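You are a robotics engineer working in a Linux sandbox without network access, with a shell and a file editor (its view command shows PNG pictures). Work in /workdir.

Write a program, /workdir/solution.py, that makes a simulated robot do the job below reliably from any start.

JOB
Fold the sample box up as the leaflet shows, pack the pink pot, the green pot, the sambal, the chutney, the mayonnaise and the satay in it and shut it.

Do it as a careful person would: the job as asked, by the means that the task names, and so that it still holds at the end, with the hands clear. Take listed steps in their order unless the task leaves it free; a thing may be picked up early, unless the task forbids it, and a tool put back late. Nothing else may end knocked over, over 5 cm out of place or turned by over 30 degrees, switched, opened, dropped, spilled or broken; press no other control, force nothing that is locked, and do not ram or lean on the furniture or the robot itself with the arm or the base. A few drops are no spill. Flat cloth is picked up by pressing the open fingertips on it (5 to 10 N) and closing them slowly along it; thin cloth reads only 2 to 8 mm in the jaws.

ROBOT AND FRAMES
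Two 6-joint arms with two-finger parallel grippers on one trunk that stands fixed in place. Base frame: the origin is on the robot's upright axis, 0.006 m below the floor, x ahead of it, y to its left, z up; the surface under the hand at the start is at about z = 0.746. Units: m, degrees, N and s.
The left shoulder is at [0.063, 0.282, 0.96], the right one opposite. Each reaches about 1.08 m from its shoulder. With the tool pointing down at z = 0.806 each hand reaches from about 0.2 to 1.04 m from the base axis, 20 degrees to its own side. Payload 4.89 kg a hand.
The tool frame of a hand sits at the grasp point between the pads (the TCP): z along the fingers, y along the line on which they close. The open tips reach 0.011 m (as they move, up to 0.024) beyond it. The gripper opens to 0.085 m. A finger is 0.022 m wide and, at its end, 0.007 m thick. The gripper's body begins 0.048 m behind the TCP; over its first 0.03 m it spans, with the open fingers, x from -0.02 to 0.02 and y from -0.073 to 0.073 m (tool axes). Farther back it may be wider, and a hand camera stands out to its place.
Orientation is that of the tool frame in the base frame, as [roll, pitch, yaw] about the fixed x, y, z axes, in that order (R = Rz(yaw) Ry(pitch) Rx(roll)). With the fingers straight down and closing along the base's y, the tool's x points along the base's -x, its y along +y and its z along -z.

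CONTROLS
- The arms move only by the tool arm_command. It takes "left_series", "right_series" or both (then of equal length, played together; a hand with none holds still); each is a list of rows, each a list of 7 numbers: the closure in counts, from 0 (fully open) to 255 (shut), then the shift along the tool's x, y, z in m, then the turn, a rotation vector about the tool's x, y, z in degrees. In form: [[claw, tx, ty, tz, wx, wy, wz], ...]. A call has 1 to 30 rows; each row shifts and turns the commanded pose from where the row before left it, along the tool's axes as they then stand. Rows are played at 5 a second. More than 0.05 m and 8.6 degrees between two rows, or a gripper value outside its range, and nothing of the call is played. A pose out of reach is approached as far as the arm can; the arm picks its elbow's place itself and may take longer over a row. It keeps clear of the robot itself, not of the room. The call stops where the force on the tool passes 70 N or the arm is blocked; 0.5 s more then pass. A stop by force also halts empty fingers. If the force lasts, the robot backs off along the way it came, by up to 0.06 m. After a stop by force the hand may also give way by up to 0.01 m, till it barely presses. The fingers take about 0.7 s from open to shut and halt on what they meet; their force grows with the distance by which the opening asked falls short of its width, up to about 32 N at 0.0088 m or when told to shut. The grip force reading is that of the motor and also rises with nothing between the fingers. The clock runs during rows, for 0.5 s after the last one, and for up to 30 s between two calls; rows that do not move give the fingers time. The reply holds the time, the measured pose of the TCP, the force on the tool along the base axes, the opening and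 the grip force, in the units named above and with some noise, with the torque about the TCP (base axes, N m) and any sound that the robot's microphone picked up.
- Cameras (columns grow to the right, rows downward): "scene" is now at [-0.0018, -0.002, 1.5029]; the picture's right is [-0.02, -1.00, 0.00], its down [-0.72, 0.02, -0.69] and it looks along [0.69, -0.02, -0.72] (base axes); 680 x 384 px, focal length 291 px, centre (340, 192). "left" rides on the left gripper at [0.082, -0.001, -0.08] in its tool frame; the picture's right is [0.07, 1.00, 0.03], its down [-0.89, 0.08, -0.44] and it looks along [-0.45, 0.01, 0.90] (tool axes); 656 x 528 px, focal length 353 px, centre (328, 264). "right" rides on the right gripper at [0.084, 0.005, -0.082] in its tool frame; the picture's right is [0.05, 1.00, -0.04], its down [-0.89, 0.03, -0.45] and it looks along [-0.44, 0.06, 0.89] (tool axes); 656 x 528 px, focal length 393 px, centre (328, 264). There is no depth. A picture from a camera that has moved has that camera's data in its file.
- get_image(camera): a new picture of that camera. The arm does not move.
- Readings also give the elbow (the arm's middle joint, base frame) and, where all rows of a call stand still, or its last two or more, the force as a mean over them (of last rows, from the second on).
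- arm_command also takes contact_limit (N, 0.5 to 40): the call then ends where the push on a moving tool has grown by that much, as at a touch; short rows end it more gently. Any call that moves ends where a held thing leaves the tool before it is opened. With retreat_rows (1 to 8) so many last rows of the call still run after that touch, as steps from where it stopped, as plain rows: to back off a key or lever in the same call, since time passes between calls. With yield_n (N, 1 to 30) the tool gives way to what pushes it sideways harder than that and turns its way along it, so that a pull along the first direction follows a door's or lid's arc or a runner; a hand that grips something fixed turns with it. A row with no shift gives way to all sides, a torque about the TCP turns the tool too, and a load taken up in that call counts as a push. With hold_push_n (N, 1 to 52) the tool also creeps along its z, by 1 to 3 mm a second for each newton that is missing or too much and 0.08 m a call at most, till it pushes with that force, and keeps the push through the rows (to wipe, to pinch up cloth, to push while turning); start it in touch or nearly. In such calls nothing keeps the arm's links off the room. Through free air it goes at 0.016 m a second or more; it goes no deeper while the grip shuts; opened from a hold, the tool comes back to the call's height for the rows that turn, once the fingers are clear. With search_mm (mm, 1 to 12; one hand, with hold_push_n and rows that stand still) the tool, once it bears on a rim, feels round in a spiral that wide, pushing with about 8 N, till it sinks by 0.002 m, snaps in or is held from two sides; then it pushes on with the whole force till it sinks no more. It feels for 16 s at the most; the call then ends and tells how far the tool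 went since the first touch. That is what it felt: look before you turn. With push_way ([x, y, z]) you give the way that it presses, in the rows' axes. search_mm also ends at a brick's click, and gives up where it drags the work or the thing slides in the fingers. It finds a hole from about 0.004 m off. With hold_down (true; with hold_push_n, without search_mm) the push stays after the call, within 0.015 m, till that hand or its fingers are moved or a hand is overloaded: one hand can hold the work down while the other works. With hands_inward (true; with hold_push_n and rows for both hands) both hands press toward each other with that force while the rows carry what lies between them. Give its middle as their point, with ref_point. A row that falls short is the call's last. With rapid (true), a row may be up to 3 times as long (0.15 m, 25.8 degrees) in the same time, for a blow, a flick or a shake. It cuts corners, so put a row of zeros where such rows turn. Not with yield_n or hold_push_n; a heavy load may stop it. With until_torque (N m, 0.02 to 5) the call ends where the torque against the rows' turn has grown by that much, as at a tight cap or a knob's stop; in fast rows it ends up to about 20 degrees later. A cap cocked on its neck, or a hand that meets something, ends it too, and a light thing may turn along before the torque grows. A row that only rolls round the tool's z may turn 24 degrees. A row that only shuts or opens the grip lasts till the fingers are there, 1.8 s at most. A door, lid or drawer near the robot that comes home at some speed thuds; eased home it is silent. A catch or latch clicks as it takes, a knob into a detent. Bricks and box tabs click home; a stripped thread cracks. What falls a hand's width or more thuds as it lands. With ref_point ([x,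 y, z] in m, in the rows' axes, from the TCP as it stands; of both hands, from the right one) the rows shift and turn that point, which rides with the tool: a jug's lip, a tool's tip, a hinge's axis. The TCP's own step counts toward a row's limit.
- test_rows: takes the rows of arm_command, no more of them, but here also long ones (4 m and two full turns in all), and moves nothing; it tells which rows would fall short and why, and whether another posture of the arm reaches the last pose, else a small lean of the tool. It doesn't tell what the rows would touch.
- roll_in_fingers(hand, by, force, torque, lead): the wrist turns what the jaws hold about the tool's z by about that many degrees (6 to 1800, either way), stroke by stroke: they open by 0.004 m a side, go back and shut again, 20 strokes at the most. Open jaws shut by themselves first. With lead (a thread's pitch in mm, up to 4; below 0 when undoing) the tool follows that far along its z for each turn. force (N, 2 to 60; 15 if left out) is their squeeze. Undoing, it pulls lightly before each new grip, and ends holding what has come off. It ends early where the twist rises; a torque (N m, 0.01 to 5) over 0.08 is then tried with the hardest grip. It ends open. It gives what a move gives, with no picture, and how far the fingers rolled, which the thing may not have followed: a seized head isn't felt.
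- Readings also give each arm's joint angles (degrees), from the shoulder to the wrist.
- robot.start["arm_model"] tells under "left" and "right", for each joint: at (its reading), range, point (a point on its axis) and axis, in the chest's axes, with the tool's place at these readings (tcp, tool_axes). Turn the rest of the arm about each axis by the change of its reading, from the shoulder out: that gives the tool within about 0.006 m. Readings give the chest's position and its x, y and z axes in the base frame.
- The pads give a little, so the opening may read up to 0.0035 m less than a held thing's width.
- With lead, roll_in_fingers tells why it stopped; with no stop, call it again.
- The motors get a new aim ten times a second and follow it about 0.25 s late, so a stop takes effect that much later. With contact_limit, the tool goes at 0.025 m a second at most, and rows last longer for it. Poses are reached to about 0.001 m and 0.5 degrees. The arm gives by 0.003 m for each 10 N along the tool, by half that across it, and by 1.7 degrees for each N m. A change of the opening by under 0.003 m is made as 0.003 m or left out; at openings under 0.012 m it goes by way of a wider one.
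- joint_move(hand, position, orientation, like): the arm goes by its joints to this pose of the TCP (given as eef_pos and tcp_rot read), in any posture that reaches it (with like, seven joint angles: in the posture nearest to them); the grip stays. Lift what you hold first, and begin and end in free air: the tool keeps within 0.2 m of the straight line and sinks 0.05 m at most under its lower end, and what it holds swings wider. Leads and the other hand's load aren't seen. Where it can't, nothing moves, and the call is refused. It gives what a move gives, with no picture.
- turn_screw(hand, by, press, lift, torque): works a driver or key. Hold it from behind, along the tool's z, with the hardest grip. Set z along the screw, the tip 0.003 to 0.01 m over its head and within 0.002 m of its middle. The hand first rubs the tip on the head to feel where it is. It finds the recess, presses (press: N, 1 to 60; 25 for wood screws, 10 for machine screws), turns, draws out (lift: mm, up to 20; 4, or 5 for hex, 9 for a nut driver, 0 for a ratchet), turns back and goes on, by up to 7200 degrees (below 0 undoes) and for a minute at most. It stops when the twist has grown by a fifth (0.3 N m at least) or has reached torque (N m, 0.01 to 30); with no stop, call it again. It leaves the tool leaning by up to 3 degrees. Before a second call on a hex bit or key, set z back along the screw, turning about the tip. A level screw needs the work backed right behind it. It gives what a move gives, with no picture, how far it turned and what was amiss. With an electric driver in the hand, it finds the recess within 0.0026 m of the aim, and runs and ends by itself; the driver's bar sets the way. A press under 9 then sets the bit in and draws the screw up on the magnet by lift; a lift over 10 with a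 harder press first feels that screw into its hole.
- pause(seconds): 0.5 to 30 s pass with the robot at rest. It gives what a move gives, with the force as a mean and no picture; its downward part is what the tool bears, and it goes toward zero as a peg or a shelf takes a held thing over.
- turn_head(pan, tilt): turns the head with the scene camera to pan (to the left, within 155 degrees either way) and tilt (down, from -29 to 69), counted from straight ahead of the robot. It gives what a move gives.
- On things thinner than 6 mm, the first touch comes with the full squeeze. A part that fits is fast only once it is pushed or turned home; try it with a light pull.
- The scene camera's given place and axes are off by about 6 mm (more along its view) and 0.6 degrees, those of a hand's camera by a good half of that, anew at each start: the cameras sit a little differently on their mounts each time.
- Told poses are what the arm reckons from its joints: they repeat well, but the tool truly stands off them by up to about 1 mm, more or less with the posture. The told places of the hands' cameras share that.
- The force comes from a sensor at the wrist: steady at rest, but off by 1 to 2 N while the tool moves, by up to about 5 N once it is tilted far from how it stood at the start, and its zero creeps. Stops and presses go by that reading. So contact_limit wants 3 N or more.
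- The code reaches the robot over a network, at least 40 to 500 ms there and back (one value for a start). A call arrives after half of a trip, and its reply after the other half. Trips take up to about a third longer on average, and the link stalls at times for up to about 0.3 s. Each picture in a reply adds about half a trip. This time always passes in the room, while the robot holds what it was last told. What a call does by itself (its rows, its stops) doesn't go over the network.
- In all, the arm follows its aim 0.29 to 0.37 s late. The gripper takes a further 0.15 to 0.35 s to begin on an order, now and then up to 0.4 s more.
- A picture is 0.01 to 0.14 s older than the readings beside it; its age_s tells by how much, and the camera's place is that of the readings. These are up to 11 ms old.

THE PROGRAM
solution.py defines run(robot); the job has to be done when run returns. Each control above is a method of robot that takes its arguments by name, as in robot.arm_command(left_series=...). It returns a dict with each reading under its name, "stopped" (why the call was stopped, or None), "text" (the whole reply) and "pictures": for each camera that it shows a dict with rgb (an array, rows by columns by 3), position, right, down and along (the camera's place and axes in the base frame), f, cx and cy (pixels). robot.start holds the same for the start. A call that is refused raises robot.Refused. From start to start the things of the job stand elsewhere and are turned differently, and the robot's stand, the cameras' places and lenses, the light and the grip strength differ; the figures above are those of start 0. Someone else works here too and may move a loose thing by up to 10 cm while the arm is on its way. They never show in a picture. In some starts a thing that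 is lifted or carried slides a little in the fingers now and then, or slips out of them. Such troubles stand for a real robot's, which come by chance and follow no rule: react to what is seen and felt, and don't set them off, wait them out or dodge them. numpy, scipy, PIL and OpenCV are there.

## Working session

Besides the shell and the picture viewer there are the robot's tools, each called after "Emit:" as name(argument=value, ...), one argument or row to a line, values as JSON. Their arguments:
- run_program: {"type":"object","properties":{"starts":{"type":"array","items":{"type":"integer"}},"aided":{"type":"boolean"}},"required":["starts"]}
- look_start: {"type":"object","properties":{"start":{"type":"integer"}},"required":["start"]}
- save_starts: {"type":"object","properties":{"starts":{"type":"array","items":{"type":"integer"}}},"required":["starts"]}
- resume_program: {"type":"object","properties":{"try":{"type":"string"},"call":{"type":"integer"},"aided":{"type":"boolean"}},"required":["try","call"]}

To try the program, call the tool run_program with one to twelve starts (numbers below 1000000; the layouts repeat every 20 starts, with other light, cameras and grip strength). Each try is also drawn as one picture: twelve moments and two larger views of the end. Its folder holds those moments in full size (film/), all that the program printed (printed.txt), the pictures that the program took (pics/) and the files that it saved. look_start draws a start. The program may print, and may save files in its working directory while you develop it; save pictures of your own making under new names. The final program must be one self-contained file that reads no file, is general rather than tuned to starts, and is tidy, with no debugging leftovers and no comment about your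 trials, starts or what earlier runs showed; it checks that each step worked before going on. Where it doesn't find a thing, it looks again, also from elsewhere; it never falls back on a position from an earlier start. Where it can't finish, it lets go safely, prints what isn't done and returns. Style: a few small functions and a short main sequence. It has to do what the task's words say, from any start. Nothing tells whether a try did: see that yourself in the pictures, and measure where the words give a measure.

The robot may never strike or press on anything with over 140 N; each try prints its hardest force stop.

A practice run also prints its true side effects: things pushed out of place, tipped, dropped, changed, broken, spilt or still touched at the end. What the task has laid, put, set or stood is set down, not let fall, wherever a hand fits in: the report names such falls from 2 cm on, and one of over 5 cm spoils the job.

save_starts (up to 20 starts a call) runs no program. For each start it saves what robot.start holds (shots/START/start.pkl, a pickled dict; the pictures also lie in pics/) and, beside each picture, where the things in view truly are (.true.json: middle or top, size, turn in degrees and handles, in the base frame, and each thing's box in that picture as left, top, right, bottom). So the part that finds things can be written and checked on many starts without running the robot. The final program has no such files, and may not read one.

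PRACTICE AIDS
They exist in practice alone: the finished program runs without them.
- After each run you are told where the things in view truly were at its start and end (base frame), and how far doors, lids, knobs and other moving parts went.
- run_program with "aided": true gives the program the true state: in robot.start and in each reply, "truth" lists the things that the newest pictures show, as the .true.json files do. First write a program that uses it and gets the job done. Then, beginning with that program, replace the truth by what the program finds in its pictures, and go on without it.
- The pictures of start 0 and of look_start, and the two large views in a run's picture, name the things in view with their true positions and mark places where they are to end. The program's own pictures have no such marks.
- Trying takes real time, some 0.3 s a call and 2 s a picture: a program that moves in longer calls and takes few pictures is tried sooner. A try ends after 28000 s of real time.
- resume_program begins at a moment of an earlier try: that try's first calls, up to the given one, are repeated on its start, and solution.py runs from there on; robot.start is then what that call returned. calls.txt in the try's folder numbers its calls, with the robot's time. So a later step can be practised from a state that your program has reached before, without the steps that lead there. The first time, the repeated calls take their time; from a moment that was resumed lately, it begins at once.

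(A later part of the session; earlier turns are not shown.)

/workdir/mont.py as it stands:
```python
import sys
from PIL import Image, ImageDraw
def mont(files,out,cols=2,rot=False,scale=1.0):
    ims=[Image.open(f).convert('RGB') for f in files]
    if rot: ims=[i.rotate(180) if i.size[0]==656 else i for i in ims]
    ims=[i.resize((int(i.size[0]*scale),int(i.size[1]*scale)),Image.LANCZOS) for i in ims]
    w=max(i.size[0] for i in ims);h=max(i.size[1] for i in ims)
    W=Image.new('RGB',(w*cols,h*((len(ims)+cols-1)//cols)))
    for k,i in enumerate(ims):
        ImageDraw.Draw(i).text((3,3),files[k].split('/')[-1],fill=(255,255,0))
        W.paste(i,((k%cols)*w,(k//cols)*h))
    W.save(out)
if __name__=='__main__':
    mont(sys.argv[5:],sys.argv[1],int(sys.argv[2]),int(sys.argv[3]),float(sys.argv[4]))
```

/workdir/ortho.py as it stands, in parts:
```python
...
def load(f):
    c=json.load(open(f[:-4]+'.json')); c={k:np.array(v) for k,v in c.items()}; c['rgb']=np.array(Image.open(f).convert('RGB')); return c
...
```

View /workdir/v/m.png

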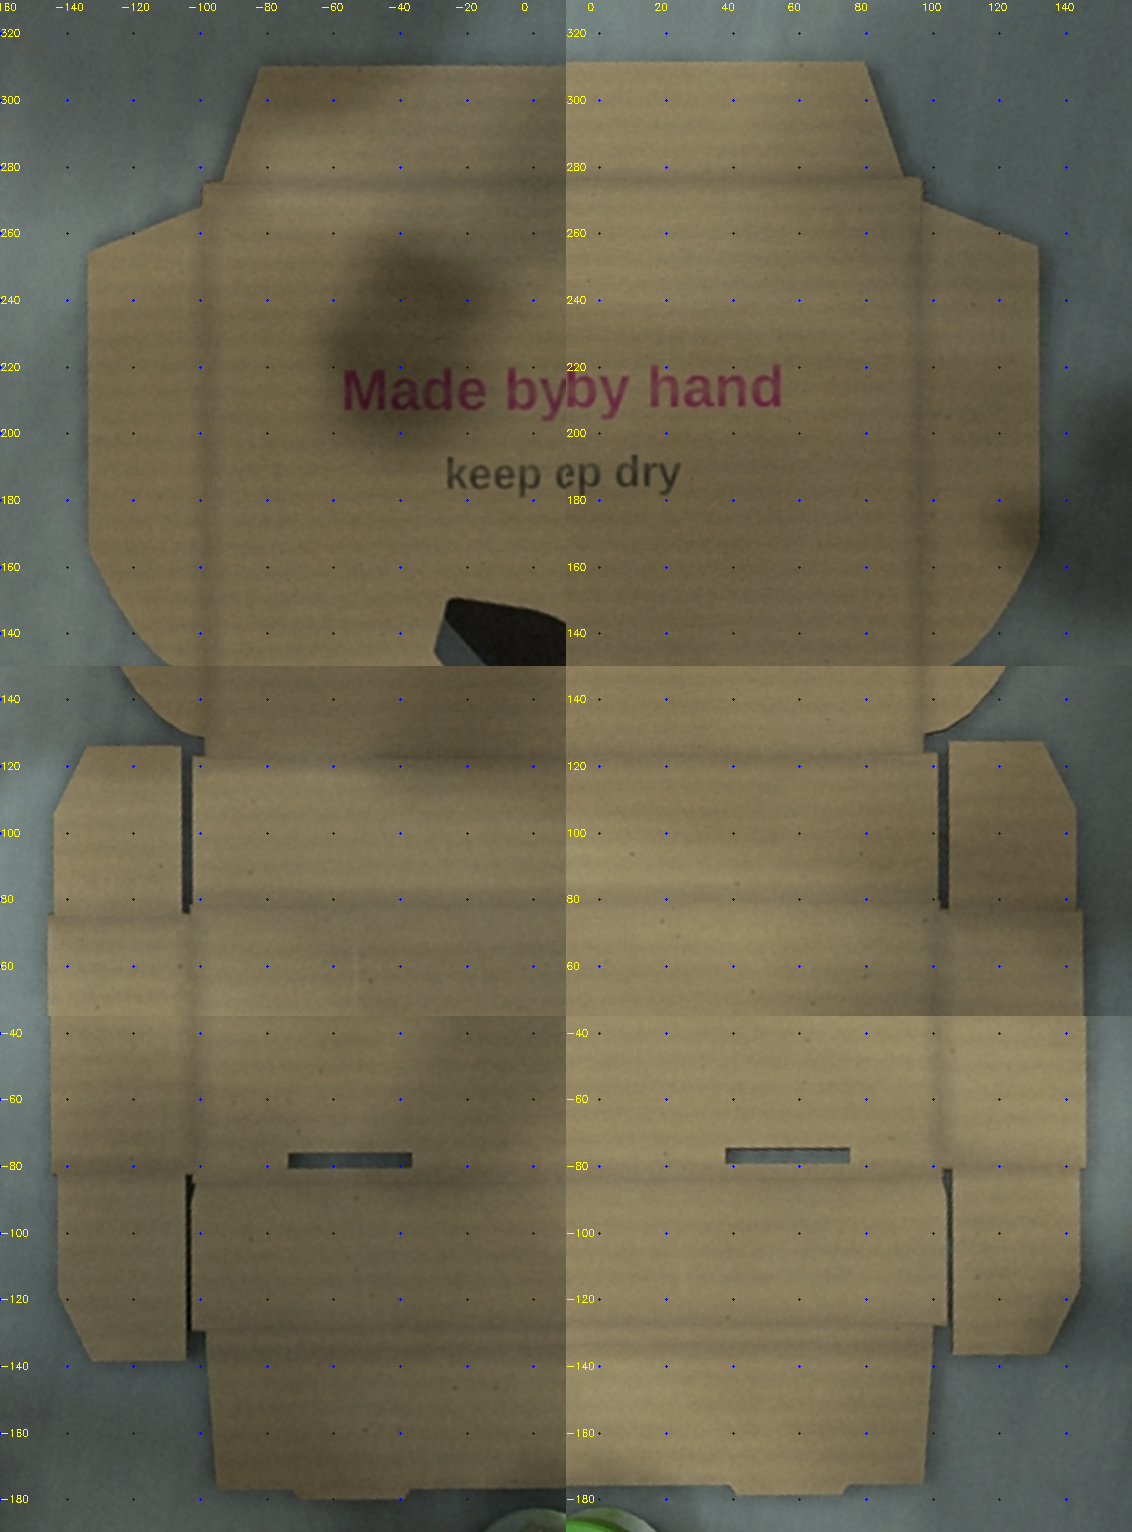

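```bash
cd /workdir && grep dict_keys runs/002_start0/printed.txt | cut -c250-700; cat > /tmp/b.py <<'E'
import json,numpy as np,collections
acc=collections.defaultdict(list)
for s in range(20):
    th={}
    for c in ['scene','left','right']:
        for t in json.load(open(f'shots/{s}/pics/000_{c}.true.json'))['things']: th[t['name']]=t
    b=th['sample box']; a=np.radians(b['yaw']); R=np.array([[np.cos(a),np.sin(a),0],[-np.sin(a),np.cos(a),0],[0,0,1]])
    acc['z'].append([b['centre'][2]-b['foot_top_z'][0],b['foot_top_z'][1]-b['foot_top_z'][0],th['pink pot']['foot_top_z'][0]-b['foot_top_z'][0]])
    for n,t in th.items():
        if 'pivot' in t:
            n=n.replace('left ','').replace('right ','')
            acc[n+' pivot'].append(abs(R@(np.array(t['pivot'])-b['centre'])))
            acc[n+' centre'].append(abs(R@(np.array(t['centre'])-b['centre'])))
for k in sorted(acc): print(k,len(acc[k]),np.round(1000*np.mean(acc[k],0),1))
E
python3 /tmp/b.py
cat > lib.py <<'E'
import numpy as np, pickle
from scipy.spatial.transform import Rotation as Rot
np.set_printoptions(precision=1,suppress=True,linewidth=200)
HANDS=('left','right')
def rpy(a): return Rot.from_euler('xyz',a,degrees=True).as_matrix()
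def unit(v):
    v=np.asarray(v,float); return v/np.linalg.norm(v)
def frame(z,x):
    z=unit(z); x=np.asarray(x,float); x=unit(x-z*(x@z)); return np.column_stack([x,np.cross(z,x),z])
def rot(axis,deg): return Rot.from_rotvec(unit(axis)*np.radians(deg)).as_matrix()
sind=lambda a:np.sin(np.radians(a)); cosd=lambda a:np.cos(np.radians(a))
X,Y,Z=np.eye(3)
class Bot:
    def __init__(s,robot):
        s.r=robot; s.last=robot.start; s.p={}; s.R={}
        for h in HANDS: s.sync(h)
        s.g={h:float(np.clip(255*(1-s.last[h+'_width']/0.085),0,255)) for h in HANDS}
        for h in HANDS:
            if s.g[h]>245: s.g[h]=255
        s.th={}; s.upd(s.last)
    def sync(s,h): s.p[h]=np.array(s.last[h+'_eef_pos']); s.R[h]=rpy(s.last[h+'_tcp_rot'])
    def upd(s,r):
        s.fresh={t['name']:t for t in r.get('truth') or []}; s.th.update(s.fresh)
    def setbox(s):
        t=s.th['sample box']; s.B=rot(Z,t['yaw']); s.o=np.array(t['centre'][:2]+[t['foot_top_z'][0]])
    def W(s,p): return s.o+s.B@np.array(p,float)/1000
    def rows(s,h,p,R,g=None,step=0.04,turn=8):
        p0,R0=s.p[h],s.R[h]; g=s.g[h] if g is None else g
        w=Rot.from_matrix(R0.T@R).as_rotvec(); d=np.array(p)-p0
        n=int(max(1,np.ceil(np.linalg.norm(d)/step),np.ceil(np.degrees(np.linalg.norm(w))/turn)))
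        out=[]
        for i in range(n):
            Ri=R0@Rot.from_rotvec(w*i/n).as_matrix()
            out.append([float(g)]+list(map(float,Ri.T@d/n))+list(map(float,np.degrees(w/n))))
        s.p[h],s.R[h],s.g[h]=np.array(p,float),R,g
        return out
    def play(s,ser,**k):
        n=max(map(len,ser.values()))
        for h in ser: ser[h]=ser[h]+[[ser[h][-1][0]]+[0]*6]*(n-len(ser[h]))
        for i in range(0,n,30):
            s.last=s.r.arm_command(**{h+'_series':ser[h][i:i+30] for h in ser},**k); s.upd(s.last)
            extra=[l for l in s.last['text'].split('\n') if not l.startswith(('left_','right_','chest','head','time_s','left joints','right joints'))]
            if extra: print('   >>',' | '.join(extra)[:400])
            if s.last['stopped'] or k:
                for h in ser: s.sync(h)
            if s.last['stopped']: break
        return s.last
    def go(s,h,p,R=None,g=None,step=0.04,turn=8,**k):
        return s.play({h:s.rows(h,p,s.R[h] if R is None else R,g,step,turn)},**k)
    def trows(s,h,p,R=None,g=None,step=40,turn=8,tip=(0,0,24)):
        R=s.R[h] if R is None else s.B@R
        return s.rows(h,s.W(p)-R@np.array(tip)/1000,R,g,step/1000,turn)
    def tip(s,h,p,R=None,g=None,step=40,turn=8,tip=(0,0,24),**k):
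        return s.play({h:s.trows(h,p,R,g,step,turn,tip)},**k)
    def path(s,h,pts,step=10,tip=(0,0,24),**k):
        rows=[]
        for q in pts:
            if not isinstance(q,tuple) or np.isscalar(q[0]): q=(q,)
            rows+=s.trows(h,*q,step=step,tip=tip)
        return s.play({h:rows},**k)
    def where(s,h,tip=(0,0,24)):
        return s.B.T@(np.array(s.last[h+'_eef_pos'])+rpy(s.last[h+'_tcp_rot'])@np.array(tip)/1000-s.o)*1000
    def force(s,h): return s.B.T@np.array(s.last[h+'_wrist_force'])
    def look(s,c='scene'):
        r=s.r.get_image(camera=c); s.upd(r); return r['pictures'][c]
    def angles(s):
        o=' '.join('%s=%.0f'%(''.join(w[0] for w in n.split()[2:]).upper(),t['now']) for n,t in sorted(s.fresh.items()) if 'now' in t)
        if 'sample box' in s.fresh:
            t=s.fresh['sample box']; o+=' box %s y%.0f t%s'%(s.B.T@(np.array(t['centre'])-s.o)*1000,t['yaw'],t['tilt'])
        return o
    def rep(s,tag,*hs,tip=(0,0,24)):
        print(tag,' '.join('%s%s F%s'%(h[0],s.where(h,tip),s.force(h)) for h in hs),s.angles())
E
cat > mk.sh <<'E'
#!/bin/bash
cat /workdir/lib.py - > /workdir/solution.py
E
chmod +x mk.sh
./mk.sh <<'E'
def run(robot):
    b=Bot(robot); b.setbox(); L,R='left','right'
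    # photograph the left gripper with the right camera
    b.go(L,[0.55,0.14,0.93],frame([0,0,-1],[0,1,0]),g=255)
    b.go(R,[0.55,-0.03,0.95],frame([0,sind(63.5),-cosd(63.5)],[0,0,-1]))
    b.go(R,[0.55,-0.03,1.0])
    b.look(R); print(b.last['left_eef_pos'],b.last['left_tcp_rot'],b.last['left_width'])
    for g in (128,0):
        b.go(L,b.p[L],g=g); b.look(R); print(b.last['left_width'])
    b.go(L,[0.55,0.14,0.93],frame([0,0,-1],[-1,0,0]),g=255); b.look(R)
    b.go(L,[0.6,0.4,0.95])
    b.tip(R,[0,0,100],frame([sind(25),0,-cosd(25)],[-1,0,0]),g=255)
    b.tip(R,[0,0,12])
    b.tip(R,[0,0,-5],step=2,contact_limit=4); b.rep('touch',R)
    b.play({R:[[255,0,0,0,0,0,0]]*6},hold_push_n=15,hold_down=True); b.rep('hold',R)
    b.tip(L,[165,0,60],frame([0,0,-1],[0,1,0]))
    b.tip(L,[165,0,10]); b.rep('above',L)
    b.tip(L,[165,0,-8],step=1,contact_limit=3); b.rep('touch',L)
    z=b.where(L)[2]
    b.tip(L,[165,0,z+1.5]); b.rep('up',L)
    for x in (156,154,153,152,151,150):
        b.tip(L,[x,0,z+1.0]); b.rep('in',L,R)
        if b.force(L)[0]>4 or b.force(L)[0]<-4: break
    b.look(L)
    r=x-7-101.5
    for a in (3,6,10,15,20,30,40):
        b.tip(L,[101.5+7+r*cosd(a),0,z+1+r*sind(a)],step=2); b.rep('arc%d'%a,L,R)
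    b.look(L); b.rep('end',L)
    b.look(); b.rep('end',L)
E
```

```text
ght_width', 'right_grip_force', 'right_joint angles', 'right_elbow', "left joints allow a turn about the tool's z of", 'chest position', 'chest axes', 'head pan, tilt', 'truth', 'pictures']) dict_keys([])
sample box back ear centre 24 [123.1 102.3   0. ]
sample box back ear pivot 24 [123.8  78.    0. ]
sample box back wall centre 16 [  0.6 103.    0. ]
sample box back wall pivot 16 [ 0.6 81.4  0. ]
sample box front ear centre 6 [123.  105.3   0. ]
sample box front ear pivot 6 [124.   78.3   0. ]
sample box front wall centre 6 [  0.3 103.1   0. ]
sample box front wall pivot 6 [ 0.3 81.6  0. ]
sample box inner wall centre 2 [  0.8 152.5   0. ]
sample box inner wall pivot 2 [  0.6 131.2   0. ]
sample box lid centre 12 [  0.9 201.2   0. ]
sample box lid flap centre 2 [  1.4 294.8   0. ]
sample box lid flap pivot 2 [  1.3 277.8   0. ]
sample box lid pivot 12 [  0.6 124.5   0. ]
sample box lid wing centre 16 [113.8 203.8   0. ]
sample box lid wing pivot 16 [ 97.3 201.    0. ]
sample box side centre 21 [123.2   0.7   0. ]
sample box side pivot 21 [101.6   0.7   0. ]
sample box wall top centre 3 [  0.7 128.4   0. ]
sample box wall top pivot 3 [  0.8 124.8   0. ]
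z 20 [1.5 3.  0. ]
```

Emit:
run_program(
  starts=[13],
  aided=true,
)

```text
start 13: the program ran to its end; ended at 46 s after 35 calls; force stops 0; side effects: sample box is still touched; picture: runs/003_start13/film.png
truly, at the start (base frame, m): sample box middle [0.638, 0.249, 0.745], turned 94.0 degrees; pink pot middle [0.762, -0.037, 0.759], turned 158.0 degrees; sample box inside top [0.637, 0.249, 0.747], turned 94.0 degrees; green pot middle [0.691, 0.063, 0.759], turned -131.0 degrees; sambal middle [0.632, -0.017, 0.759], turned -57.0 degrees; chutney middle [0.558, -0.014, 0.759], turned -93.0 degrees; mayonnaise middle [0.903, -0.082, 0.759], turned 78.0 degrees; satay middle [0.883, -0.16, 0.759], turned -134.0 degrees; top rail middle [0.635, -0.244, 0.75], turned -11.0 degrees; top rail middle [0.67, -0.155, 0.75], turned -15.0 degrees; sample box right back ear middle [0.528, 0.366, 0.745], turned to 0.0 degrees (shut 90.0, open 0.0); sample box right lid wing middle [0.427, 0.35, 0.745], turned to 0.0 degrees (shut 90.0, open 0.0); sample box back wall middle [0.535, 0.243, 0.745], turned to -0.0 degrees (shut 90.0, open 0.0); sample box lid middle [0.437, 0.237, 0.745], turned to 0.0 degrees (shut 90.0, open 0.0); sample box right side middle [0.631, 0.372, 0.745], turned to 0.0 degrees (shut 90.0, open 0.0); sample box lid flap middle [0.344, 0.231, 0.745], turned to 0.0 degrees (shut 90.0, open 0.0)
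truly, at the end (base frame, m): sample box middle [0.639, 0.252, 0.745], turned 94.0 degrees; pink pot middle [0.762, -0.037, 0.759], turned 158.0 degrees; sample box inside top [0.637, 0.252, 0.747], turned 94.0 degrees; green pot middle [0.691, 0.063, 0.759], turned -131.0 degrees; sambal middle [0.632, -0.017, 0.759], turned -57.0 degrees; chutney middle [0.558, -0.014, 0.759], turned -93.0 degrees; sample box right side middle [0.631, 0.375, 0.745], turned to 0.0 degrees (shut 90.0, open 0.0); sample box back wall middle [0.536, 0.245, 0.745], turned to 0.0 degrees (shut 90.0, open 0.0); sample box front wall middle [0.742, 0.258, 0.746], turned to 0.0 degrees (shut 90.0, open 0.0); sample box right back ear middle [0.529, 0.368, 0.746], turned to 0.0 degrees (shut 90.0, open 0.0); sample box left side middle [0.647, 0.129, 0.746], turned to 0.0 degrees (shut 90.0, open 0.0); sample box right front ear middle [0.737, 0.381, 0.746], turned to 0.0 degrees (shut 90.0, open 0.0); sample box wall top middle [0.767, 0.26, 0.746], turned to -0.0 degrees (shut 90.0, open 0.0); sample box left back ear middle [0.545, 0.123, 0.746], turned to 0.0 degrees (shut 90.0, open 0.0); sample box inner wall middle [0.791, 0.261, 0.746], turned to -0.0 degrees (shut 90.0, open 0.0); sample box lid middle [0.438, 0.239, 0.745], turned to -0.0 degrees (shut 90.0, open 0.0)
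truly, parts that move: sample box right back ear turns from 90 (shut) to 0 (open) degrees: 0 at the start, 0 to 0 on the way, 0 at the end; sample box right lid wing turns from 90 (shut) to 0 (open) degrees: 0 at the start, 0 to 0 on the way, 0 at the end; sample box back wall turns from 90 (shut) to 0 (open) degrees: -0 at the start, -0 to -0 on the way, 0 at the end; sample box lid turns from 90 (shut) to 0 (open) degrees: 0 at the start, 0 to 0 on the way, -0 at the end; sample box right side turns from 90 (shut) to 0 (open) degrees: 0 at the start, 0 to 0 on the way, 0 at the end; sample box lid flap turns from 90 (shut) to 0 (open) degrees: 0 at the start, 0 to 0 on the way, 0 at the end; sample box left back ear turns from 90 (shut) to 0 (open) degrees: 0 at the start, 0 to 0 on the way, 0 at the end; sample box left side turns from 90 (shut) to 0 (open) degrees: 0 at the start, 0 to 0 on the way, 0 at the end
es on the row's line, as far along as the tool got
touch l[163.9   0.7   0.8] F[-1.1 -0.2  0.7] BW=0 FW=0 LBE=0 LS=0 RBE=0 RFE=0 RS=0 WT=-0 box [ 2.9 -1.2  1. ] y94 t0
up l[166.   -0.3   1.9] F[-0.8 -1.1  0. ] BW=0 FW=0 LBE=0 LS=0 RBE=0 RFE=0 RS=0 WT=-0 box [ 2.9 -1.2  1. ] y94 t0
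in l[156.6  -0.6   1.2] F[ 0.6 -0.9 -0.1] r[ 2.7 -0.5  7.5] F[-4.2  1.8 14. ] BW=0 FW=0 LBE=0 LS=0 RBE=0 RFE=0 RS=0 WT=-0 box [ 2.9 -1.2  1. ] y94 t0
in l[154.4  -0.3   1.5] F[ 0.3 -0.5  0.7] r[ 2.7 -0.5  7.5] F[-4.1  1.2 13.5] BW=0 FW=0 LBE=0 LS=0 RBE=0 RFE=0 RS=0 WT=-0 box [ 2.9 -1.2  1. ] y94 t0
in l[153.4  -0.1   1.9] F[ 0.1 -0.7  0.5] r[ 2.7 -0.5  7.5] F[-4.   1.  13.9] BW=0 FW=0 LBE=0 LS=0 RBE=0 RFE=0 RS=0 WT=-0 box [ 2.9 -1.2  1. ] y94 t0
in l[153.4  -0.1   1.9] F[-0.  -0.6  0.2] r[ 2.7 -0.6  7.5] F[-3.8  1.6 14.1] BW=0 FW=0 LBE=0 LS=0 RBE=0 RFE=0 RS=0 WT=-0 box [ 2.9 -1.2  1. ] y94 t0
in l[151.9  -0.1   2.7] F[ 1.  -0.6  2.7] r[ 2.7 -0.6  7.5] F[-3.9  1.6 14.1] BW=0 FW=0 LBE=0 LS=0 RBE=0 RFE=0 RS=-0 WT=-0 box [ 2.9 -1.2  1. ] y94 t0
in l[151.1  -0.1   2.9] F[ 2.3 -0.8  3. ] r[ 2.7 -0.6  7.5] F[-3.9  1.  13.7] BW=0 FW=0 LBE=0 LS=0 RBE=0 RFE=0 RS=-0 WT=-0 box [ 2.9 -1.2  1. ] y94 t0
arc3 l[150.9   0.2   3.2] F[ 0.5 -0.8  0.6] r[ 2.7 -0.6  7.5] F[-4.   1.3 13.8] BW=0 FW=0 LBE=0 LS=0 RBE=0 RFE=0 RS=-0 WT=-0 box [ 2.9 -1.2  1. ] y94 t0
arc6 l[150.8  -0.4   6.1] F[-0.5 -0.5  0.6] r[ 2.8 -0.5  7.5] F[-4.   1.2 13.9] BW=0 FW=0 LBE=0 LS=0 RBE=0 RFE=0 RS=-0 WT=-0 box [ 2.9 -1.2  1. ] y94 t0
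arc10 l[149.7   0.1   8.5] F[ 0.4 -0.3 -0.1] r[ 2.8 -0.6  7.5] F[-4.   1.4 13.7] BW=0 FW=0 LBE=0 LS=0 RBE=0 RFE=0 RS=-0 WT=-0 box [ 2.9 -1.2  1. ] y94 t0
arc15 l[149.5   0.5  12. ] F[-0.2 -0.2 -0.2] r[ 2.8 -0.6  7.5] F[-4.   1.4 13.6] BW=0 FW=0 LBE=0 LS=0 RBE=0 RFE=0 RS=-0 WT=-0 box [ 2.9 -1.2  1. ] y94 t0
arc20 l[148.4   0.2  15.2] F[ 0.1 -0.3 -0.5] r[ 2.8 -0.6  7.5] F[-3.9  1.6 14. ] BW=0 FW=0 LBE=0 LS=0 RBE=0 RFE=0 RS=-0 WT=-0 box [ 2.9 -1.2  1. ] y94 t0
arc30 l[144.6  -0.3  22.5] F[-0.6 -1.  -0.4] r[ 2.8 -0.6  7.5] F[-3.9  1.2 14.5] BW=0 FW=0 LBE=0 LS=0 RBE=0 RFE=0 RS=-0 WT=-0 box [ 2.9 -1.2  1. ] y94 t0
arc40 l[140.9  -0.   28.3] F[ 0.8 -1.2 -0.4] r[ 2.9 -0.5  7.5] F[-5.   2.  14.6] BW=0 FW=0 LBE=0 LS=0 RBE=0 RFE=0 RS=0 WT=-0 box [ 2.9 -1.2  1. ] y94 t0
end l[140.9  -0.   28.3] F[ 0.8 -1.2 -0.4] BW=0 FW=0 LBE=0 LS=0 RBE=0 RFE=0 RS=0 WT=-0 box [ 2.9 -1.2  1. ] y94 t0
end l[140.9  -0.   28.3] F[ 0.8 -1.2 -0.4] BW=0 FW=0 IW=-0 LBE=0 LS=0 L=-0 RBE=0 RFE=0 RS=0 WT=-0 box [ 2.9 -1.2  1. ] y94 t0
```

```bash
cd /workdir; head -14 runs/003_start13/printed.txt | cut -c1-330; P=runs/003_start13/pics; python3 mont.py v/m.png 3 0 0.8 $(ls $P/*.png | grep -v 000_ | head -6)
```

```text
[0.5502, 0.1404, 0.9298] [179.8, -0.1, 89.9] 0.0
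0.042
0.0853
   >> stopped in row 6 (right hand): the force on the tool changed by as much as was asked; the commanded pose now lies on the row's line, as far along as the tool got
touch r[-0.2  0.6  7.7] F[-0.2 -0.2  0.9] BW=0 FW=0 IW=-0 LBE=0 LFE=0 LS=0 RS=0 WT=-0 box [0. 0. 1.] y94 t0
hold r[ 2.5 -0.4  7.5] F[-4.9  1.8 14.4] BW=0 FW=0 IW=-0 LBE=0 LFE=0 LS=0 RS=0 WT=-0 box [ 2.9 -1.2  1. ] y94 t0
above l[164.1   0.9  11.4] F[ 0.1 -0.5  0.5] BW=0 FW=0 LBE=0 LS=0 RBE=0 RFE=0 RS=0 WT=-0 box [ 2.9 -1.2  1. ] y94 t0
   >> stopped in row 14 (left hand): the force on the tool changed by as much as was asked; the commanded pose now lies on the row's line, as far along as the tool got
touch l[163.9   0.7   0.8] F[-1.1 -0.2  0.7] BW=0 FW=0 LBE=0 LS=0 RBE=0 RFE=0 RS=0 WT=-0 box [ 2.9 -1.2  1. ] y94 t0
up l[166.   -0.3   1.9] F[-0.8 -1.1  0. ] BW=0 FW=0 LBE=0 LS=0 RBE=0 RFE=0 RS=0 WT=-0 box [ 2.9 -1.2  1. ] y94 t0
in l[156.6  -0.6   1.2] F[ 0.6 -0.9 -0.1] r[ 2.7 -0.5  7.5] F[-4.2  1.8 14. ] BW=0 FW=0 LBE=0 LS=0 RBE=0 RFE=0 RS=0 WT=-0 box [ 2.9 -1.2  1. ] y94 t0
in l[154.4  -0.3   1.5] F[ 0.3 -0.5  0.7] r[ 2.7 -0.5  7.5] F[-4.1  1.2 13.5] BW=0 FW=0 LBE=0 LS=0 RBE=0 RFE=0 RS=0 WT=-0 box [ 2.9 -1.2  1. ] y94 t0
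in l[153.4  -0.1   1.9] F[ 0.1 -0.7  0.5] r[ 2.7 -0.5  7.5] F[-4.   1.  13.9] BW=0 FW=0 LBE=0 LS=0 RBE=0 RFE=0 RS=0 WT=-0 box [ 2.9 -1.2  1. ] y94 t0
in l[153.4  -0.1   1.9] F[-0.  -0.6  0.2] r[ 2.7 -0.6  7.5] F[-3.8  1.6 14.1] BW=0 FW=0 LBE=0 LS=0 RBE=0 RFE=0 RS=0 WT=-0 box [ 2.9 -1.2  1. ] y94 t0
```

View /workdir/v/m.png

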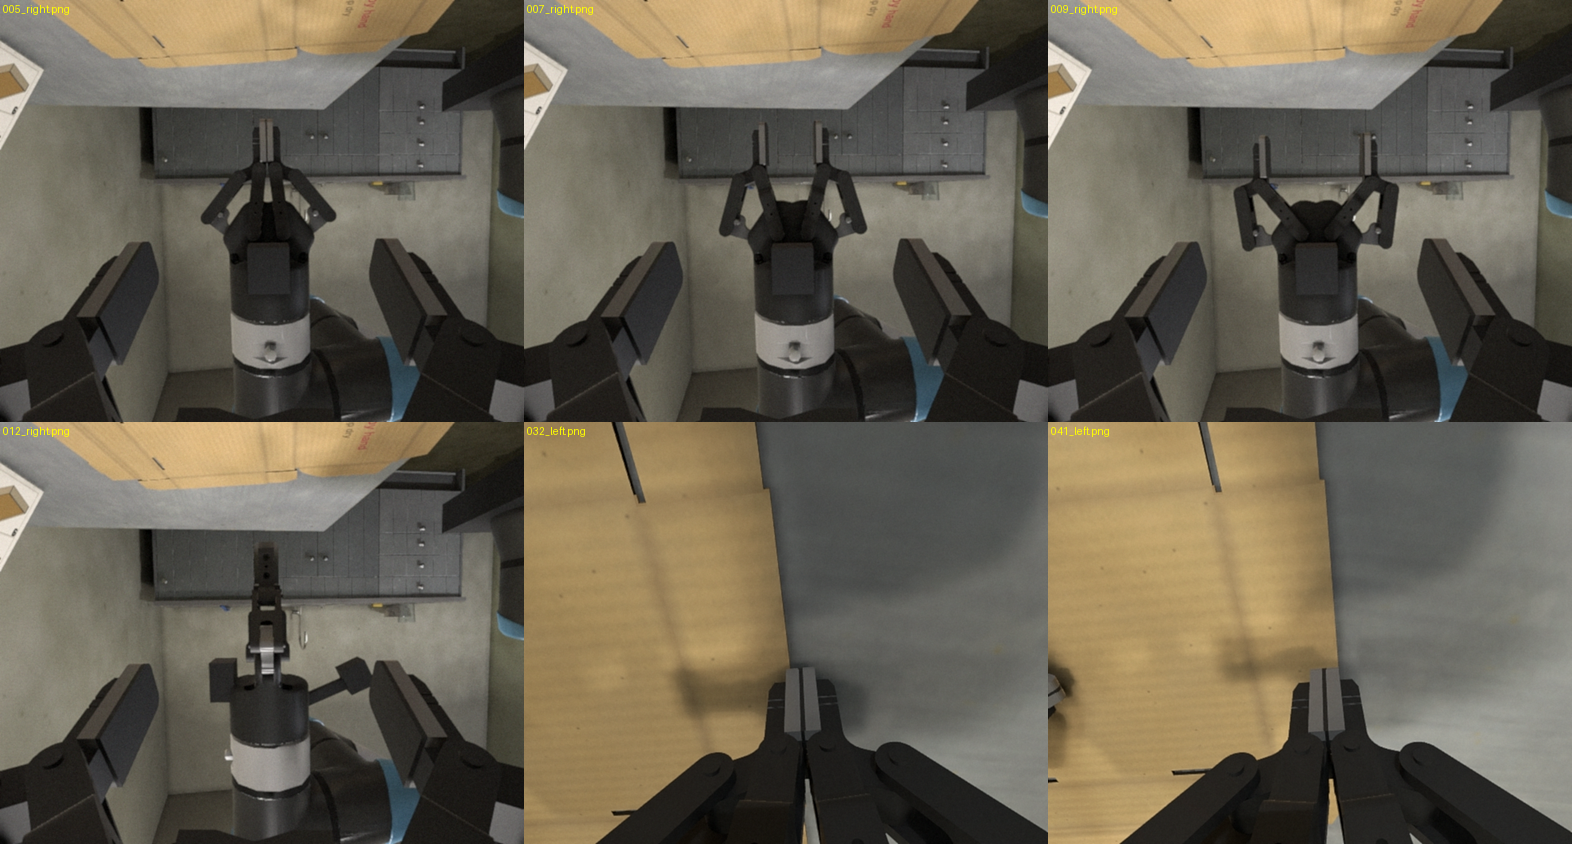

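```bash
cd /workdir && python3 - <<'E'
s=open('lib.py').read()
s=s.replace("if 'now' in t)","if 'now' in t and abs(t['now'])>0.5)")
s=s.replace("if extra: print('   >>',' | '.join(extra)[:400])","extra=[l for l in extra if 'as much as was asked' not in l]\n            if extra: print('   >>',' | '.join(extra)[:300])")
open('lib.py','w').write(s)
E
./mk.sh <<'E'
def run(robot):
    b=Bot(robot); b.setbox(); L,R='left','right'
    b.go(L,[0.6,0.45,0.98],g=255)
    b.tip(R,[0,0,100],frame([sind(20),0,-cosd(20)],[-1,0,0]),g=255)
    b.tip(R,[0,0,12])
    b.tip(R,[0,0,-5],step=2,contact_limit=4); b.rep('touch',R)
    b.tip(R,b.where(R)-[0,0,6],step=2); b.rep('hold',R)
    T=(-11,0,24)
    b.tip(L,[152,0,60],frame([sind(2),0,-1],[1,0,0]),tip=T)
    b.tip(L,[152,0,6],tip=T); b.look(L); b.rep('above',L,tip=T)
    for z in (2,1,0,-1,-2):
        b.tip(L,[152,0,z],tip=T); b.rep('z%d'%z,L,tip=T)
        if b.force(L)[2]>2.5: break
    for x in (149,147,146,145,144,143,142,141):
        b.tip(L,[x,0,z],tip=T); b.rep('in%d'%x,L,R,tip=T)
        if b.force(L)[0]>9: break
    b.look(L)
    r=x-101.5
    for a in (3,6,10,15,20,30,40,50):
        b.tip(L,[101.5+r*cosd(a),0,z+r*sind(a)],step=2,tip=T); b.rep('arc%d'%a,L,tip=T)
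    b.look(L); b.rep('end',L,tip=T)
E
```

```text
(no output)
```

Emit:
run_program(
  starts=[13],
  aided=true,
)

```text
start 13: the program ran to its end; ended at 35 s after 30 calls; force stops 0; side effects: sample box is still touched; picture: runs/004_start13/film.png
truly, at the start (base frame, m): sample box middle [0.638, 0.249, 0.745], turned 94.0 degrees; pink pot middle [0.762, -0.037, 0.759], turned 158.0 degrees; sample box inside top [0.637, 0.249, 0.747], turned 94.0 degrees; green pot middle [0.691, 0.063, 0.759], turned -131.0 degrees; sambal middle [0.632, -0.017, 0.759], turned -57.0 degrees; chutney middle [0.558, -0.014, 0.759], turned -93.0 degrees; mayonnaise middle [0.903, -0.082, 0.759], turned 78.0 degrees; satay middle [0.883, -0.16, 0.759], turned -134.0 degrees; top rail middle [0.635, -0.244, 0.75], turned -11.0 degrees; top rail middle [0.67, -0.155, 0.75], turned -15.0 degrees; sample box right back ear middle [0.528, 0.366, 0.745], turned to 0.0 degrees (shut 90.0, open 0.0); sample box right lid wing middle [0.427, 0.35, 0.745], turned to 0.0 degrees (shut 90.0, open 0.0); sample box back wall middle [0.535, 0.243, 0.745], turned to -0.0 degrees (shut 90.0, open 0.0); sample box lid middle [0.437, 0.237, 0.745], turned to 0.0 degrees (shut 90.0, open 0.0); sample box right side middle [0.631, 0.372, 0.745], turned to 0.0 degrees (shut 90.0, open 0.0); sample box lid flap middle [0.344, 0.231, 0.745], turned to 0.0 degrees (shut 90.0, open 0.0)
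truly, at the end (base frame, m): sample box middle [0.639, 0.249, 0.745], turned 94.0 degrees; pink pot middle [0.762, -0.037, 0.759], turned 158.0 degrees; sample box inside top [0.637, 0.249, 0.747], turned 94.0 degrees; green pot middle [0.691, 0.063, 0.759], turned -131.0 degrees; sambal middle [0.632, -0.017, 0.759], turned -57.0 degrees; chutney middle [0.558, -0.014, 0.759], turned -93.0 degrees; sample box right side middle [0.631, 0.372, 0.746], turned to 0.8 degrees (shut 90.0, open 0.0); sample box back wall middle [0.536, 0.242, 0.745], turned to 0.0 degrees (shut 90.0, open 0.0); sample box front wall middle [0.742, 0.256, 0.746], turned to 0.0 degrees (shut 90.0, open 0.0); sample box right back ear middle [0.528, 0.365, 0.746], turned to 0.0 degrees (shut 90.0, open 0.0); sample box left side middle [0.647, 0.126, 0.746], turned to 0.0 degrees (shut 90.0, open 0.0); sample box right front ear middle [0.736, 0.379, 0.746], turned to 0.0 degrees (shut 90.0, open 0.0); sample box wall top middle [0.767, 0.257, 0.746], turned to -0.0 degrees (shut 90.0, open 0.0); sample box left back ear middle [0.544, 0.12, 0.746], turned to 0.0 degrees (shut 90.0, open 0.0); sample box inner wall middle [0.791, 0.259, 0.746], turned to -0.0 degrees (shut 90.0, open 0.0); sample box lid middle [0.438, 0.236, 0.745], turned to -0.0 degrees (shut 90.0, open 0.0)
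truly, parts that move: sample box right back ear turns from 90 (shut) to 0 (open) degrees: 0 at the start, 0 to 0 on the way, 0 at the end; sample box right lid wing turns from 90 (shut) to 0 (open) degrees: 0 at the start, 0 to 0 on the way, 0 at the end; sample box back wall turns from 90 (shut) to 0 (open) degrees: -0 at the start, -0 to -0 on the way, 0 at the end; sample box lid turns from 90 (shut) to 0 (open) degrees: 0 at the start, 0 to 0 on the way, -0 at the end; sample box right side turns from 90 (shut) to 0 (open) degrees: 0 at the start, 0 to 4.9 on the way, 0.8 at the end; sample box lid flap turns from 90 (shut) to 0 (open) degrees: 0 at the start, 0 to 0 on the way, 0 at the end; sample box right front ear turns from 90 (shut) to 0 (open) degrees: -0 at the start, -0 to -0 on the way, 0 at the end; sample box front wall turns from 90 (shut) to 0 (open) degrees: -0 at the start, -0 to -0 on the way, 0 at the end
touch r[0.4 1.  6.7] F[-0.2  0.4  1.2]  box [0. 0. 1.] y94 t0
hold r[0.3 1.  6.3] F[-1.7  2.7 11.2]  box [0. 0. 1.] y94 t0
above l[152.7  -0.    5.5] F[-0.6 -1.   0.5]  box [0. 0. 1.] y94 t0
z2 l[152.9   0.3   1.9] F[ 0.2 -0.6 -0.2]  box [0. 0. 1.] y94 t0
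z1 l[152.7   0.5   1.2] F[-0.  -0.4  0.4]  box [0. 0. 1.] y94 t0
z0 l[153.9  -0.1   0.4] F[-0.1 -1.2  1. ]  box [0. 0. 1.] y94 t0
z-1 l[153.8  -0.1   0.3] F[ 0.6 -0.6  4.6]  box [0. 0. 1.] y94 t0
in149 l[151.6   0.    0.6] F[3.2 0.4 4.5] r[10.7  0.9 10.1] F[-1.5  2.2 10.7]  box [0. 0. 1.] y94 t0
in147 l[149.4  -0.2   0.5] F[2.1 1.3 4.7] r[10.7  0.9 10.1] F[-1.4  2.7 10.6]  box [0. 0. 1.] y94 t0
in146 l[148.5  -0.1   0.5] F[ 2.7 -0.2  5.2] r[10.7  0.9 10.1] F[-1.4  2.1 10.7]  box [0. 0. 1.] y94 t0
in145 l[147.5  -0.3   0.4] F[ 2.7 -0.4  5.1] r[10.7  0.9 10.1] F[-1.1  2.4 10.7]  box [0. 0. 1.] y94 t0
in144 l[146.   -0.4   0.6] F[ 2.8 -1.1  5.1] r[10.8  0.9 10.2] F[-1.4  2.5 10.7]  box [0. 0. 1.] y94 t0
in143 l[145.2  -0.4   0.7] F[ 3.2 -0.8  4.9] r[10.8  0.9 10.2] F[-1.   2.4 10.6]  box [0. 0. 1.] y94 t0
in142 l[144.7  -0.4   0.7] F[ 4.7 -0.   4.1] r[10.7  0.9 10.1] F[-1.6  2.1 10.8]  box [0. 0. 1.] y94 t0
in141 l[144.7  -0.5   0.4] F[ 6.  -2.8  4.1] r[10.7  0.8 10. ] F[-1.4  2.4 10.7]  box [0. 0. 1.] y94 t0
arc3 l[144.6  -0.4   0.4] F[ 5.4 -1.7 -0.3]  box [-0.1 -1.   1. ] y94 t0
arc6 l[144.1   0.3   2.1] F[ 5.9 -0.6 -0.5] RS=2 box [-0.1 -1.   1. ] y94 t0
arc10 l[143.9   0.5   4.3] F[ 5.8 -0.8 -0.9] RS=5 box [-0.1 -1.   1. ] y94 t0
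arc15 l[141.    0.6   8.8] F[-0.3 -1.  -0.5] RS=1 box [-0.1 -1.   1. ] y94 t0
arc20 l[139.9  -0.   12.6] F[ 0.2 -0.9  0.5] RS=1 box [-0.1 -1.   1. ] y94 t0
arc30 l[136.7   0.5  18.2] F[-0.9 -0.5 -0.2] RS=1 box [-0.1 -1.   1. ] y94 t0
arc40 l[132.9   0.1  24.1] F[ 0.2 -0.7  0.1] RS=1 box [-0.1 -1.   1. ] y94 t0
arc50 l[127.7   0.5  28.8] F[ 0.2 -0.5  0.2] RS=1 box [-0.1 -1.   1. ] y94 t0
end l[127.7   0.5  28.8] F[ 0.2 -0.5  0.2] RS=1 box [-0.1 -1.   1. ] y94 t0
```

```bash
cd /workdir && ./mk.sh <<'E'
def run(robot):
    b=Bot(robot); b.setbox(); L,R='left','right'
    b.go(L,[0.6,0.45,0.98],g=0)
    b.tip(R,[-50,0,100],frame([sind(20),0,-cosd(20)],[-1,0,0]),g=255)
    b.tip(R,[-50,0,12])
    b.tip(R,[-50,0,-1],step=3); b.rep('hold',R)
    T=(0,42.6,11)
    Rl=frame([-sind(6),0,-1],[0,1,0]); print(Rl[:,1])
    b.tip(L,[150,0,60],Rl,tip=T)
    b.tip(L,[150,0,6],tip=T); b.look(L); b.rep('above',L,tip=T)
    for z in (2,1,0,-1,-2):
        b.tip(L,[150,0,z],tip=T); b.rep('z%d'%z,L,tip=T)
        if b.force(L)[2]>2.: break
    for x in (145,143,141,140):
        b.tip(L,[x,0,z],tip=T); b.rep('in%d'%x,L,tip=T)
        if b.force(L)[0]>9: break
    r=x-101.5
    for a in (5,10,15,20,30,40,50,60,70,80):
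        b.tip(L,[101.5+r*cosd(a),0,z+r*sind(a)*(1 if a<45 else .9)],step=2,tip=T); b.rep('arc%d'%a,L,tip=T)
        if a in (30,60,80):
            b.tip(L,[101.5+r*cosd(a)+35,0,z+r*sind(a)],step=5,tip=T); b.rep('  rel',L,tip=T)
            b.tip(L,[155,0,3],step=10,tip=T)
            b.tip(L,[140,0,3],step=5,tip=T)
    b.look(L); b.rep('end',L,tip=T)
    b.upd(robot.pause(seconds=20)); b.rep('20s')
E
```

```text
(no output)
```

Emit:
run_program(
  starts=[13],
  aided=true,
)

```text
start 13: the program ran to its end; ended at 72 s after 36 calls; force stops 0; side effects: sample box is still touched; picture: runs/005_start13/film.png
truly, at the start (base frame, m): sample box middle [0.638, 0.249, 0.745], turned 94.0 degrees; pink pot middle [0.762, -0.037, 0.759], turned 158.0 degrees; sample box inside top [0.637, 0.249, 0.747], turned 94.0 degrees; green pot middle [0.691, 0.063, 0.759], turned -131.0 degrees; sambal middle [0.632, -0.017, 0.759], turned -57.0 degrees; chutney middle [0.558, -0.014, 0.759], turned -93.0 degrees; mayonnaise middle [0.903, -0.082, 0.759], turned 78.0 degrees; satay middle [0.883, -0.16, 0.759], turned -134.0 degrees; top rail middle [0.635, -0.244, 0.75], turned -11.0 degrees; top rail middle [0.67, -0.155, 0.75], turned -15.0 degrees; sample box right back ear middle [0.528, 0.366, 0.745], turned to 0.0 degrees (shut 90.0, open 0.0); sample box right lid wing middle [0.427, 0.35, 0.745], turned to 0.0 degrees (shut 90.0, open 0.0); sample box back wall middle [0.535, 0.243, 0.745], turned to -0.0 degrees (shut 90.0, open 0.0); sample box lid middle [0.437, 0.237, 0.745], turned to 0.0 degrees (shut 90.0, open 0.0); sample box right side middle [0.631, 0.372, 0.745], turned to 0.0 degrees (shut 90.0, open 0.0); sample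 box lid flap middle [0.344, 0.231, 0.745], turned to 0.0 degrees (shut 90.0, open 0.0)
truly, at the end (base frame, m): sample box middle [0.64, 0.242, 0.745], turned 94.0 degrees; pink pot middle [0.762, -0.037, 0.759], turned 158.0 degrees; sample box inside top [0.638, 0.242, 0.747], turned 94.0 degrees; green pot middle [0.691, 0.063, 0.759], turned -131.0 degrees; sambal middle [0.632, -0.017, 0.759], turned -57.0 degrees; chutney middle [0.558, -0.014, 0.759], turned -93.0 degrees; sample box right side middle [0.632, 0.365, 0.748], turned to 5.4 degrees (shut 90.0, open 0.0); sample box left side middle [0.648, 0.119, 0.746], turned to 0.5 degrees (shut 90.0, open 0.0); sample box right back ear middle [0.53, 0.358, 0.748], turned to 0.0 degrees (shut 90.0, open 0.0); sample box right front ear middle [0.737, 0.372, 0.748], turned to -0.0 degrees (shut 90.0, open 0.0); sample box back wall middle [0.537, 0.235, 0.746], turned to 0.0 degrees (shut 90.0, open 0.0); sample box front wall middle [0.743, 0.249, 0.746], turned to 0.0 degrees (shut 90.0, open 0.0); sample box left back ear middle [0.546, 0.113, 0.746], turned to 0.0 degrees (shut 90.0, open 0.0); sample box left front ear middle [0.753, 0.126, 0.746], turned to 0.0 degrees (shut 90.0, open 0.0); sample box wall top middle [0.768, 0.251, 0.746], turned to -0.0 degrees (shut 90.0, open 0.0); sample box inner wall middle [0.792, 0.252, 0.746], turned to -0.0 degrees (shut 90.0, open 0.0)
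truly, parts that move: sample box right back ear turns from 90 (shut) to 0 (open) degrees: 0 at the start, 0 to 0 on the way, 0 at the end; sample box right lid wing turns from 90 (shut) to 0 (open) degrees: 0 at the start, 0 to 0 on the way, 0 at the end; sample box back wall turns from 90 (shut) to 0 (open) degrees: -0 at the start, -0 to 0.1 on the way, 0 at the end; sample box lid turns from 90 (shut) to 0 (open) degrees: 0 at the start, 0 to 0 on the way, 0 at the end; sample box right side turns from 90 (shut) to 0 (open) degrees: 0 at the start, 0 to 12.8 on the way, 5.4 at the end; sample box lid flap turns from 90 (shut) to 0 (open) degrees: 0 at the start, 0 to 0 on the way, 0 at the end; sample box right front ear turns from 90 (shut) to 0 (open) degrees: -0 at the start, -0 to -0 on the way, -0 at the end; sample box front wall turns from 90 (shut) to 0 (open) degrees: -0 at the start, -0 to -0 on the way, 0 at the end
hold r[-49.8   0.5   6.2] F[-2.   3.2 13.3]  box [0. 0. 1.] y94 t0
[ 1.   0.  -0.1]
above l[150.5   0.5   6.5] F[-0.1 -0.5  0.8]  box [0. 0. 1.] y94 t0
z2 l[150.4   0.1   2.4] F[-0.1  0.3  1.1]  box [0. 0. 1.] y94 t0
z1 l[150.3   0.2   1.4] F[-0.4  0.1  0.6]  box [0. 0. 1.] y94 t0
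z0 l[150.4   0.6   0.7] F[-0.6 -0.1  0.7]  box [0. 0. 1.] y94 t0
z-1 l[150.6   0.1   0.5] F[-0.2  0.4  4. ]  box [ 0.9 -1.1  1. ] y94 t0
in145 l[145.9   0.    0.8] F[ 1.9 -0.7  3.7]  box [ 0.9 -1.1  1. ] y94 t0
in143 l[144.2   0.    0.6] F[ 2.6 -0.1  4.3]  box [ 0.9 -1.1  1. ] y94 t0
in141 l[143.7  -0.    0.6] F[ 7.7 -0.4  2.8]  box [-0.1 -1.   1. ] y94 t0
in140 l[143.5   0.2   0.6] F[8.7 0.1 2.9]  box [-0.1 -1.   1. ] y94 t0
arc5 l[142.4  -0.    2.6] F[ 7.9 -0.2  0. ] RS=2 box [-1.1 -0.9  1. ] y94 t0
arc10 l[142.2   0.4   5.7] F[ 6.3 -1.2 -1. ] RS=7 box [-1.1 -0.9  1. ] y94 t0
arc15 l[141.3   0.1   8.8] F[ 8.6 -1.4 -1.9] RS=11 box [-1.1 -0.9  2. ] y94 t0
arc20 l[140.9   0.6  10.8] F[ 8.9 -1.5 -2.6] RS=13 box [-1.1 -0.9  2. ] y94 t0
arc30 l[134.8   0.7  18.2] F[-0.4 -0.3  0.1] RS=3 box [-1.1 -0.9  1. ] y94 t0
  rel l[170.    0.4  18.9] F[-0.4  0.5  0.8] RS=3 box [-1.1 -0.9  1. ] y94 t0
arc40 l[131.9   0.3  23.5] F[-0.2 -0.4  0.5] RS=5 box [-2.1 -0.9  1. ] y94 t0
arc50 l[127.1   0.6  25.2] F[-0.1 -0.6  0. ] RS=5 box [-2.1 -0.9  1. ] y94 t0
arc60 l[121.7   0.1  28.6] F[0.2 0.4 1.1] RS=5 box [-1.1 -0.9  1. ] y94 t0
  rel l[156.1   0.5  32.1] F[-1.4 -0.4  0.8] RS=5 box [-1.1 -0.9  1. ] y94 t0
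arc70 l[115.7  -0.2  31.7] F[ 0.1 -0.5 -0.5] RS=5 box [-7.1 -1.5  1. ] y94 t0
arc80 l[109.    0.2  32.7] F[-0.3  0.2  0.1] RS=5 box [-7.1 -1.5  1. ] y94 t0
  rel l[144.7  -0.1  36.4] F[-0.7 -0.1  0.4] RS=5 box [-7.1 -1.5  1. ] y94 t0
end l[141.3   0.    2.8] F[ 0.7 -0.4  0.3] RS=5 box [-7.1 -1.5  1. ] y94 t0
20s  RS=5 box [-7.1 -1.5  1. ] y94 t0
```

```bash
cd /workdir && ./mk.sh <<'E'
def run(robot):
    b=Bot(robot); b.setbox(); L,R='left','right'
    b.go(L,[0.6,0.45,0.98],g=0)
    b.tip(R,[0,0,100],frame([sind(25),0,-cosd(25)],[-1,0,0]),g=255)
    b.tip(R,[0,0,12])
    b.tip(R,[0,0,-8],step=3); b.rep('hold',R)
    T=(0,42.6,11)
    F=lambda t:frame([-sind(t),0,-cosd(t)],[0,1,0])
    b.tip(L,[150,0,60],F(6),tip=T)
    b.tip(L,[150,0,6],tip=T); b.look(L); b.rep('above',L,tip=T)
    b.tip(L,[150,0,-1],tip=T,step=3)
    b.tip(L,[138,0,-1],tip=T,step=3); b.rep('in',L,tip=T)
    r=138-101.5
    for a in (10,15,20,25,30,35,40):
        b.tip(L,[101.5+r*cosd(a),0,-1+r*sind(a)],F(6+a*.8),step=2,tip=T); b.rep('arc%d'%a,L,tip=T)
    b.tip(L,[160,0,15],tip=T);  b.rep('  rel',L,tip=T)
    b.tip(L,[155,0,2],F(20),tip=T,step=5); b.rep('  dn',L,tip=T)
    b.tip(L,[141,0,2],tip=T,step=3); b.rep('  in',L,tip=T)
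    for x,z,t in ((137,6,35),(130,8,45),(122,8,45),(116,10,45),(110,10,35),(106,10,20),(104,10,10)):
        b.tip(L,[x,0,z],F(t),step=3,tip=T); b.rep('push',L,tip=T)
        if t<45 and x<130 or x==122:
            b.tip(L,[x+35,0,z],step=10,tip=T); b.rep('  rel',L,tip=T)
    b.look(L); b.rep('end',L,tip=T)
    b.upd(robot.pause(seconds=20)); b.rep('20s')
E
```

```text
(no output)
```

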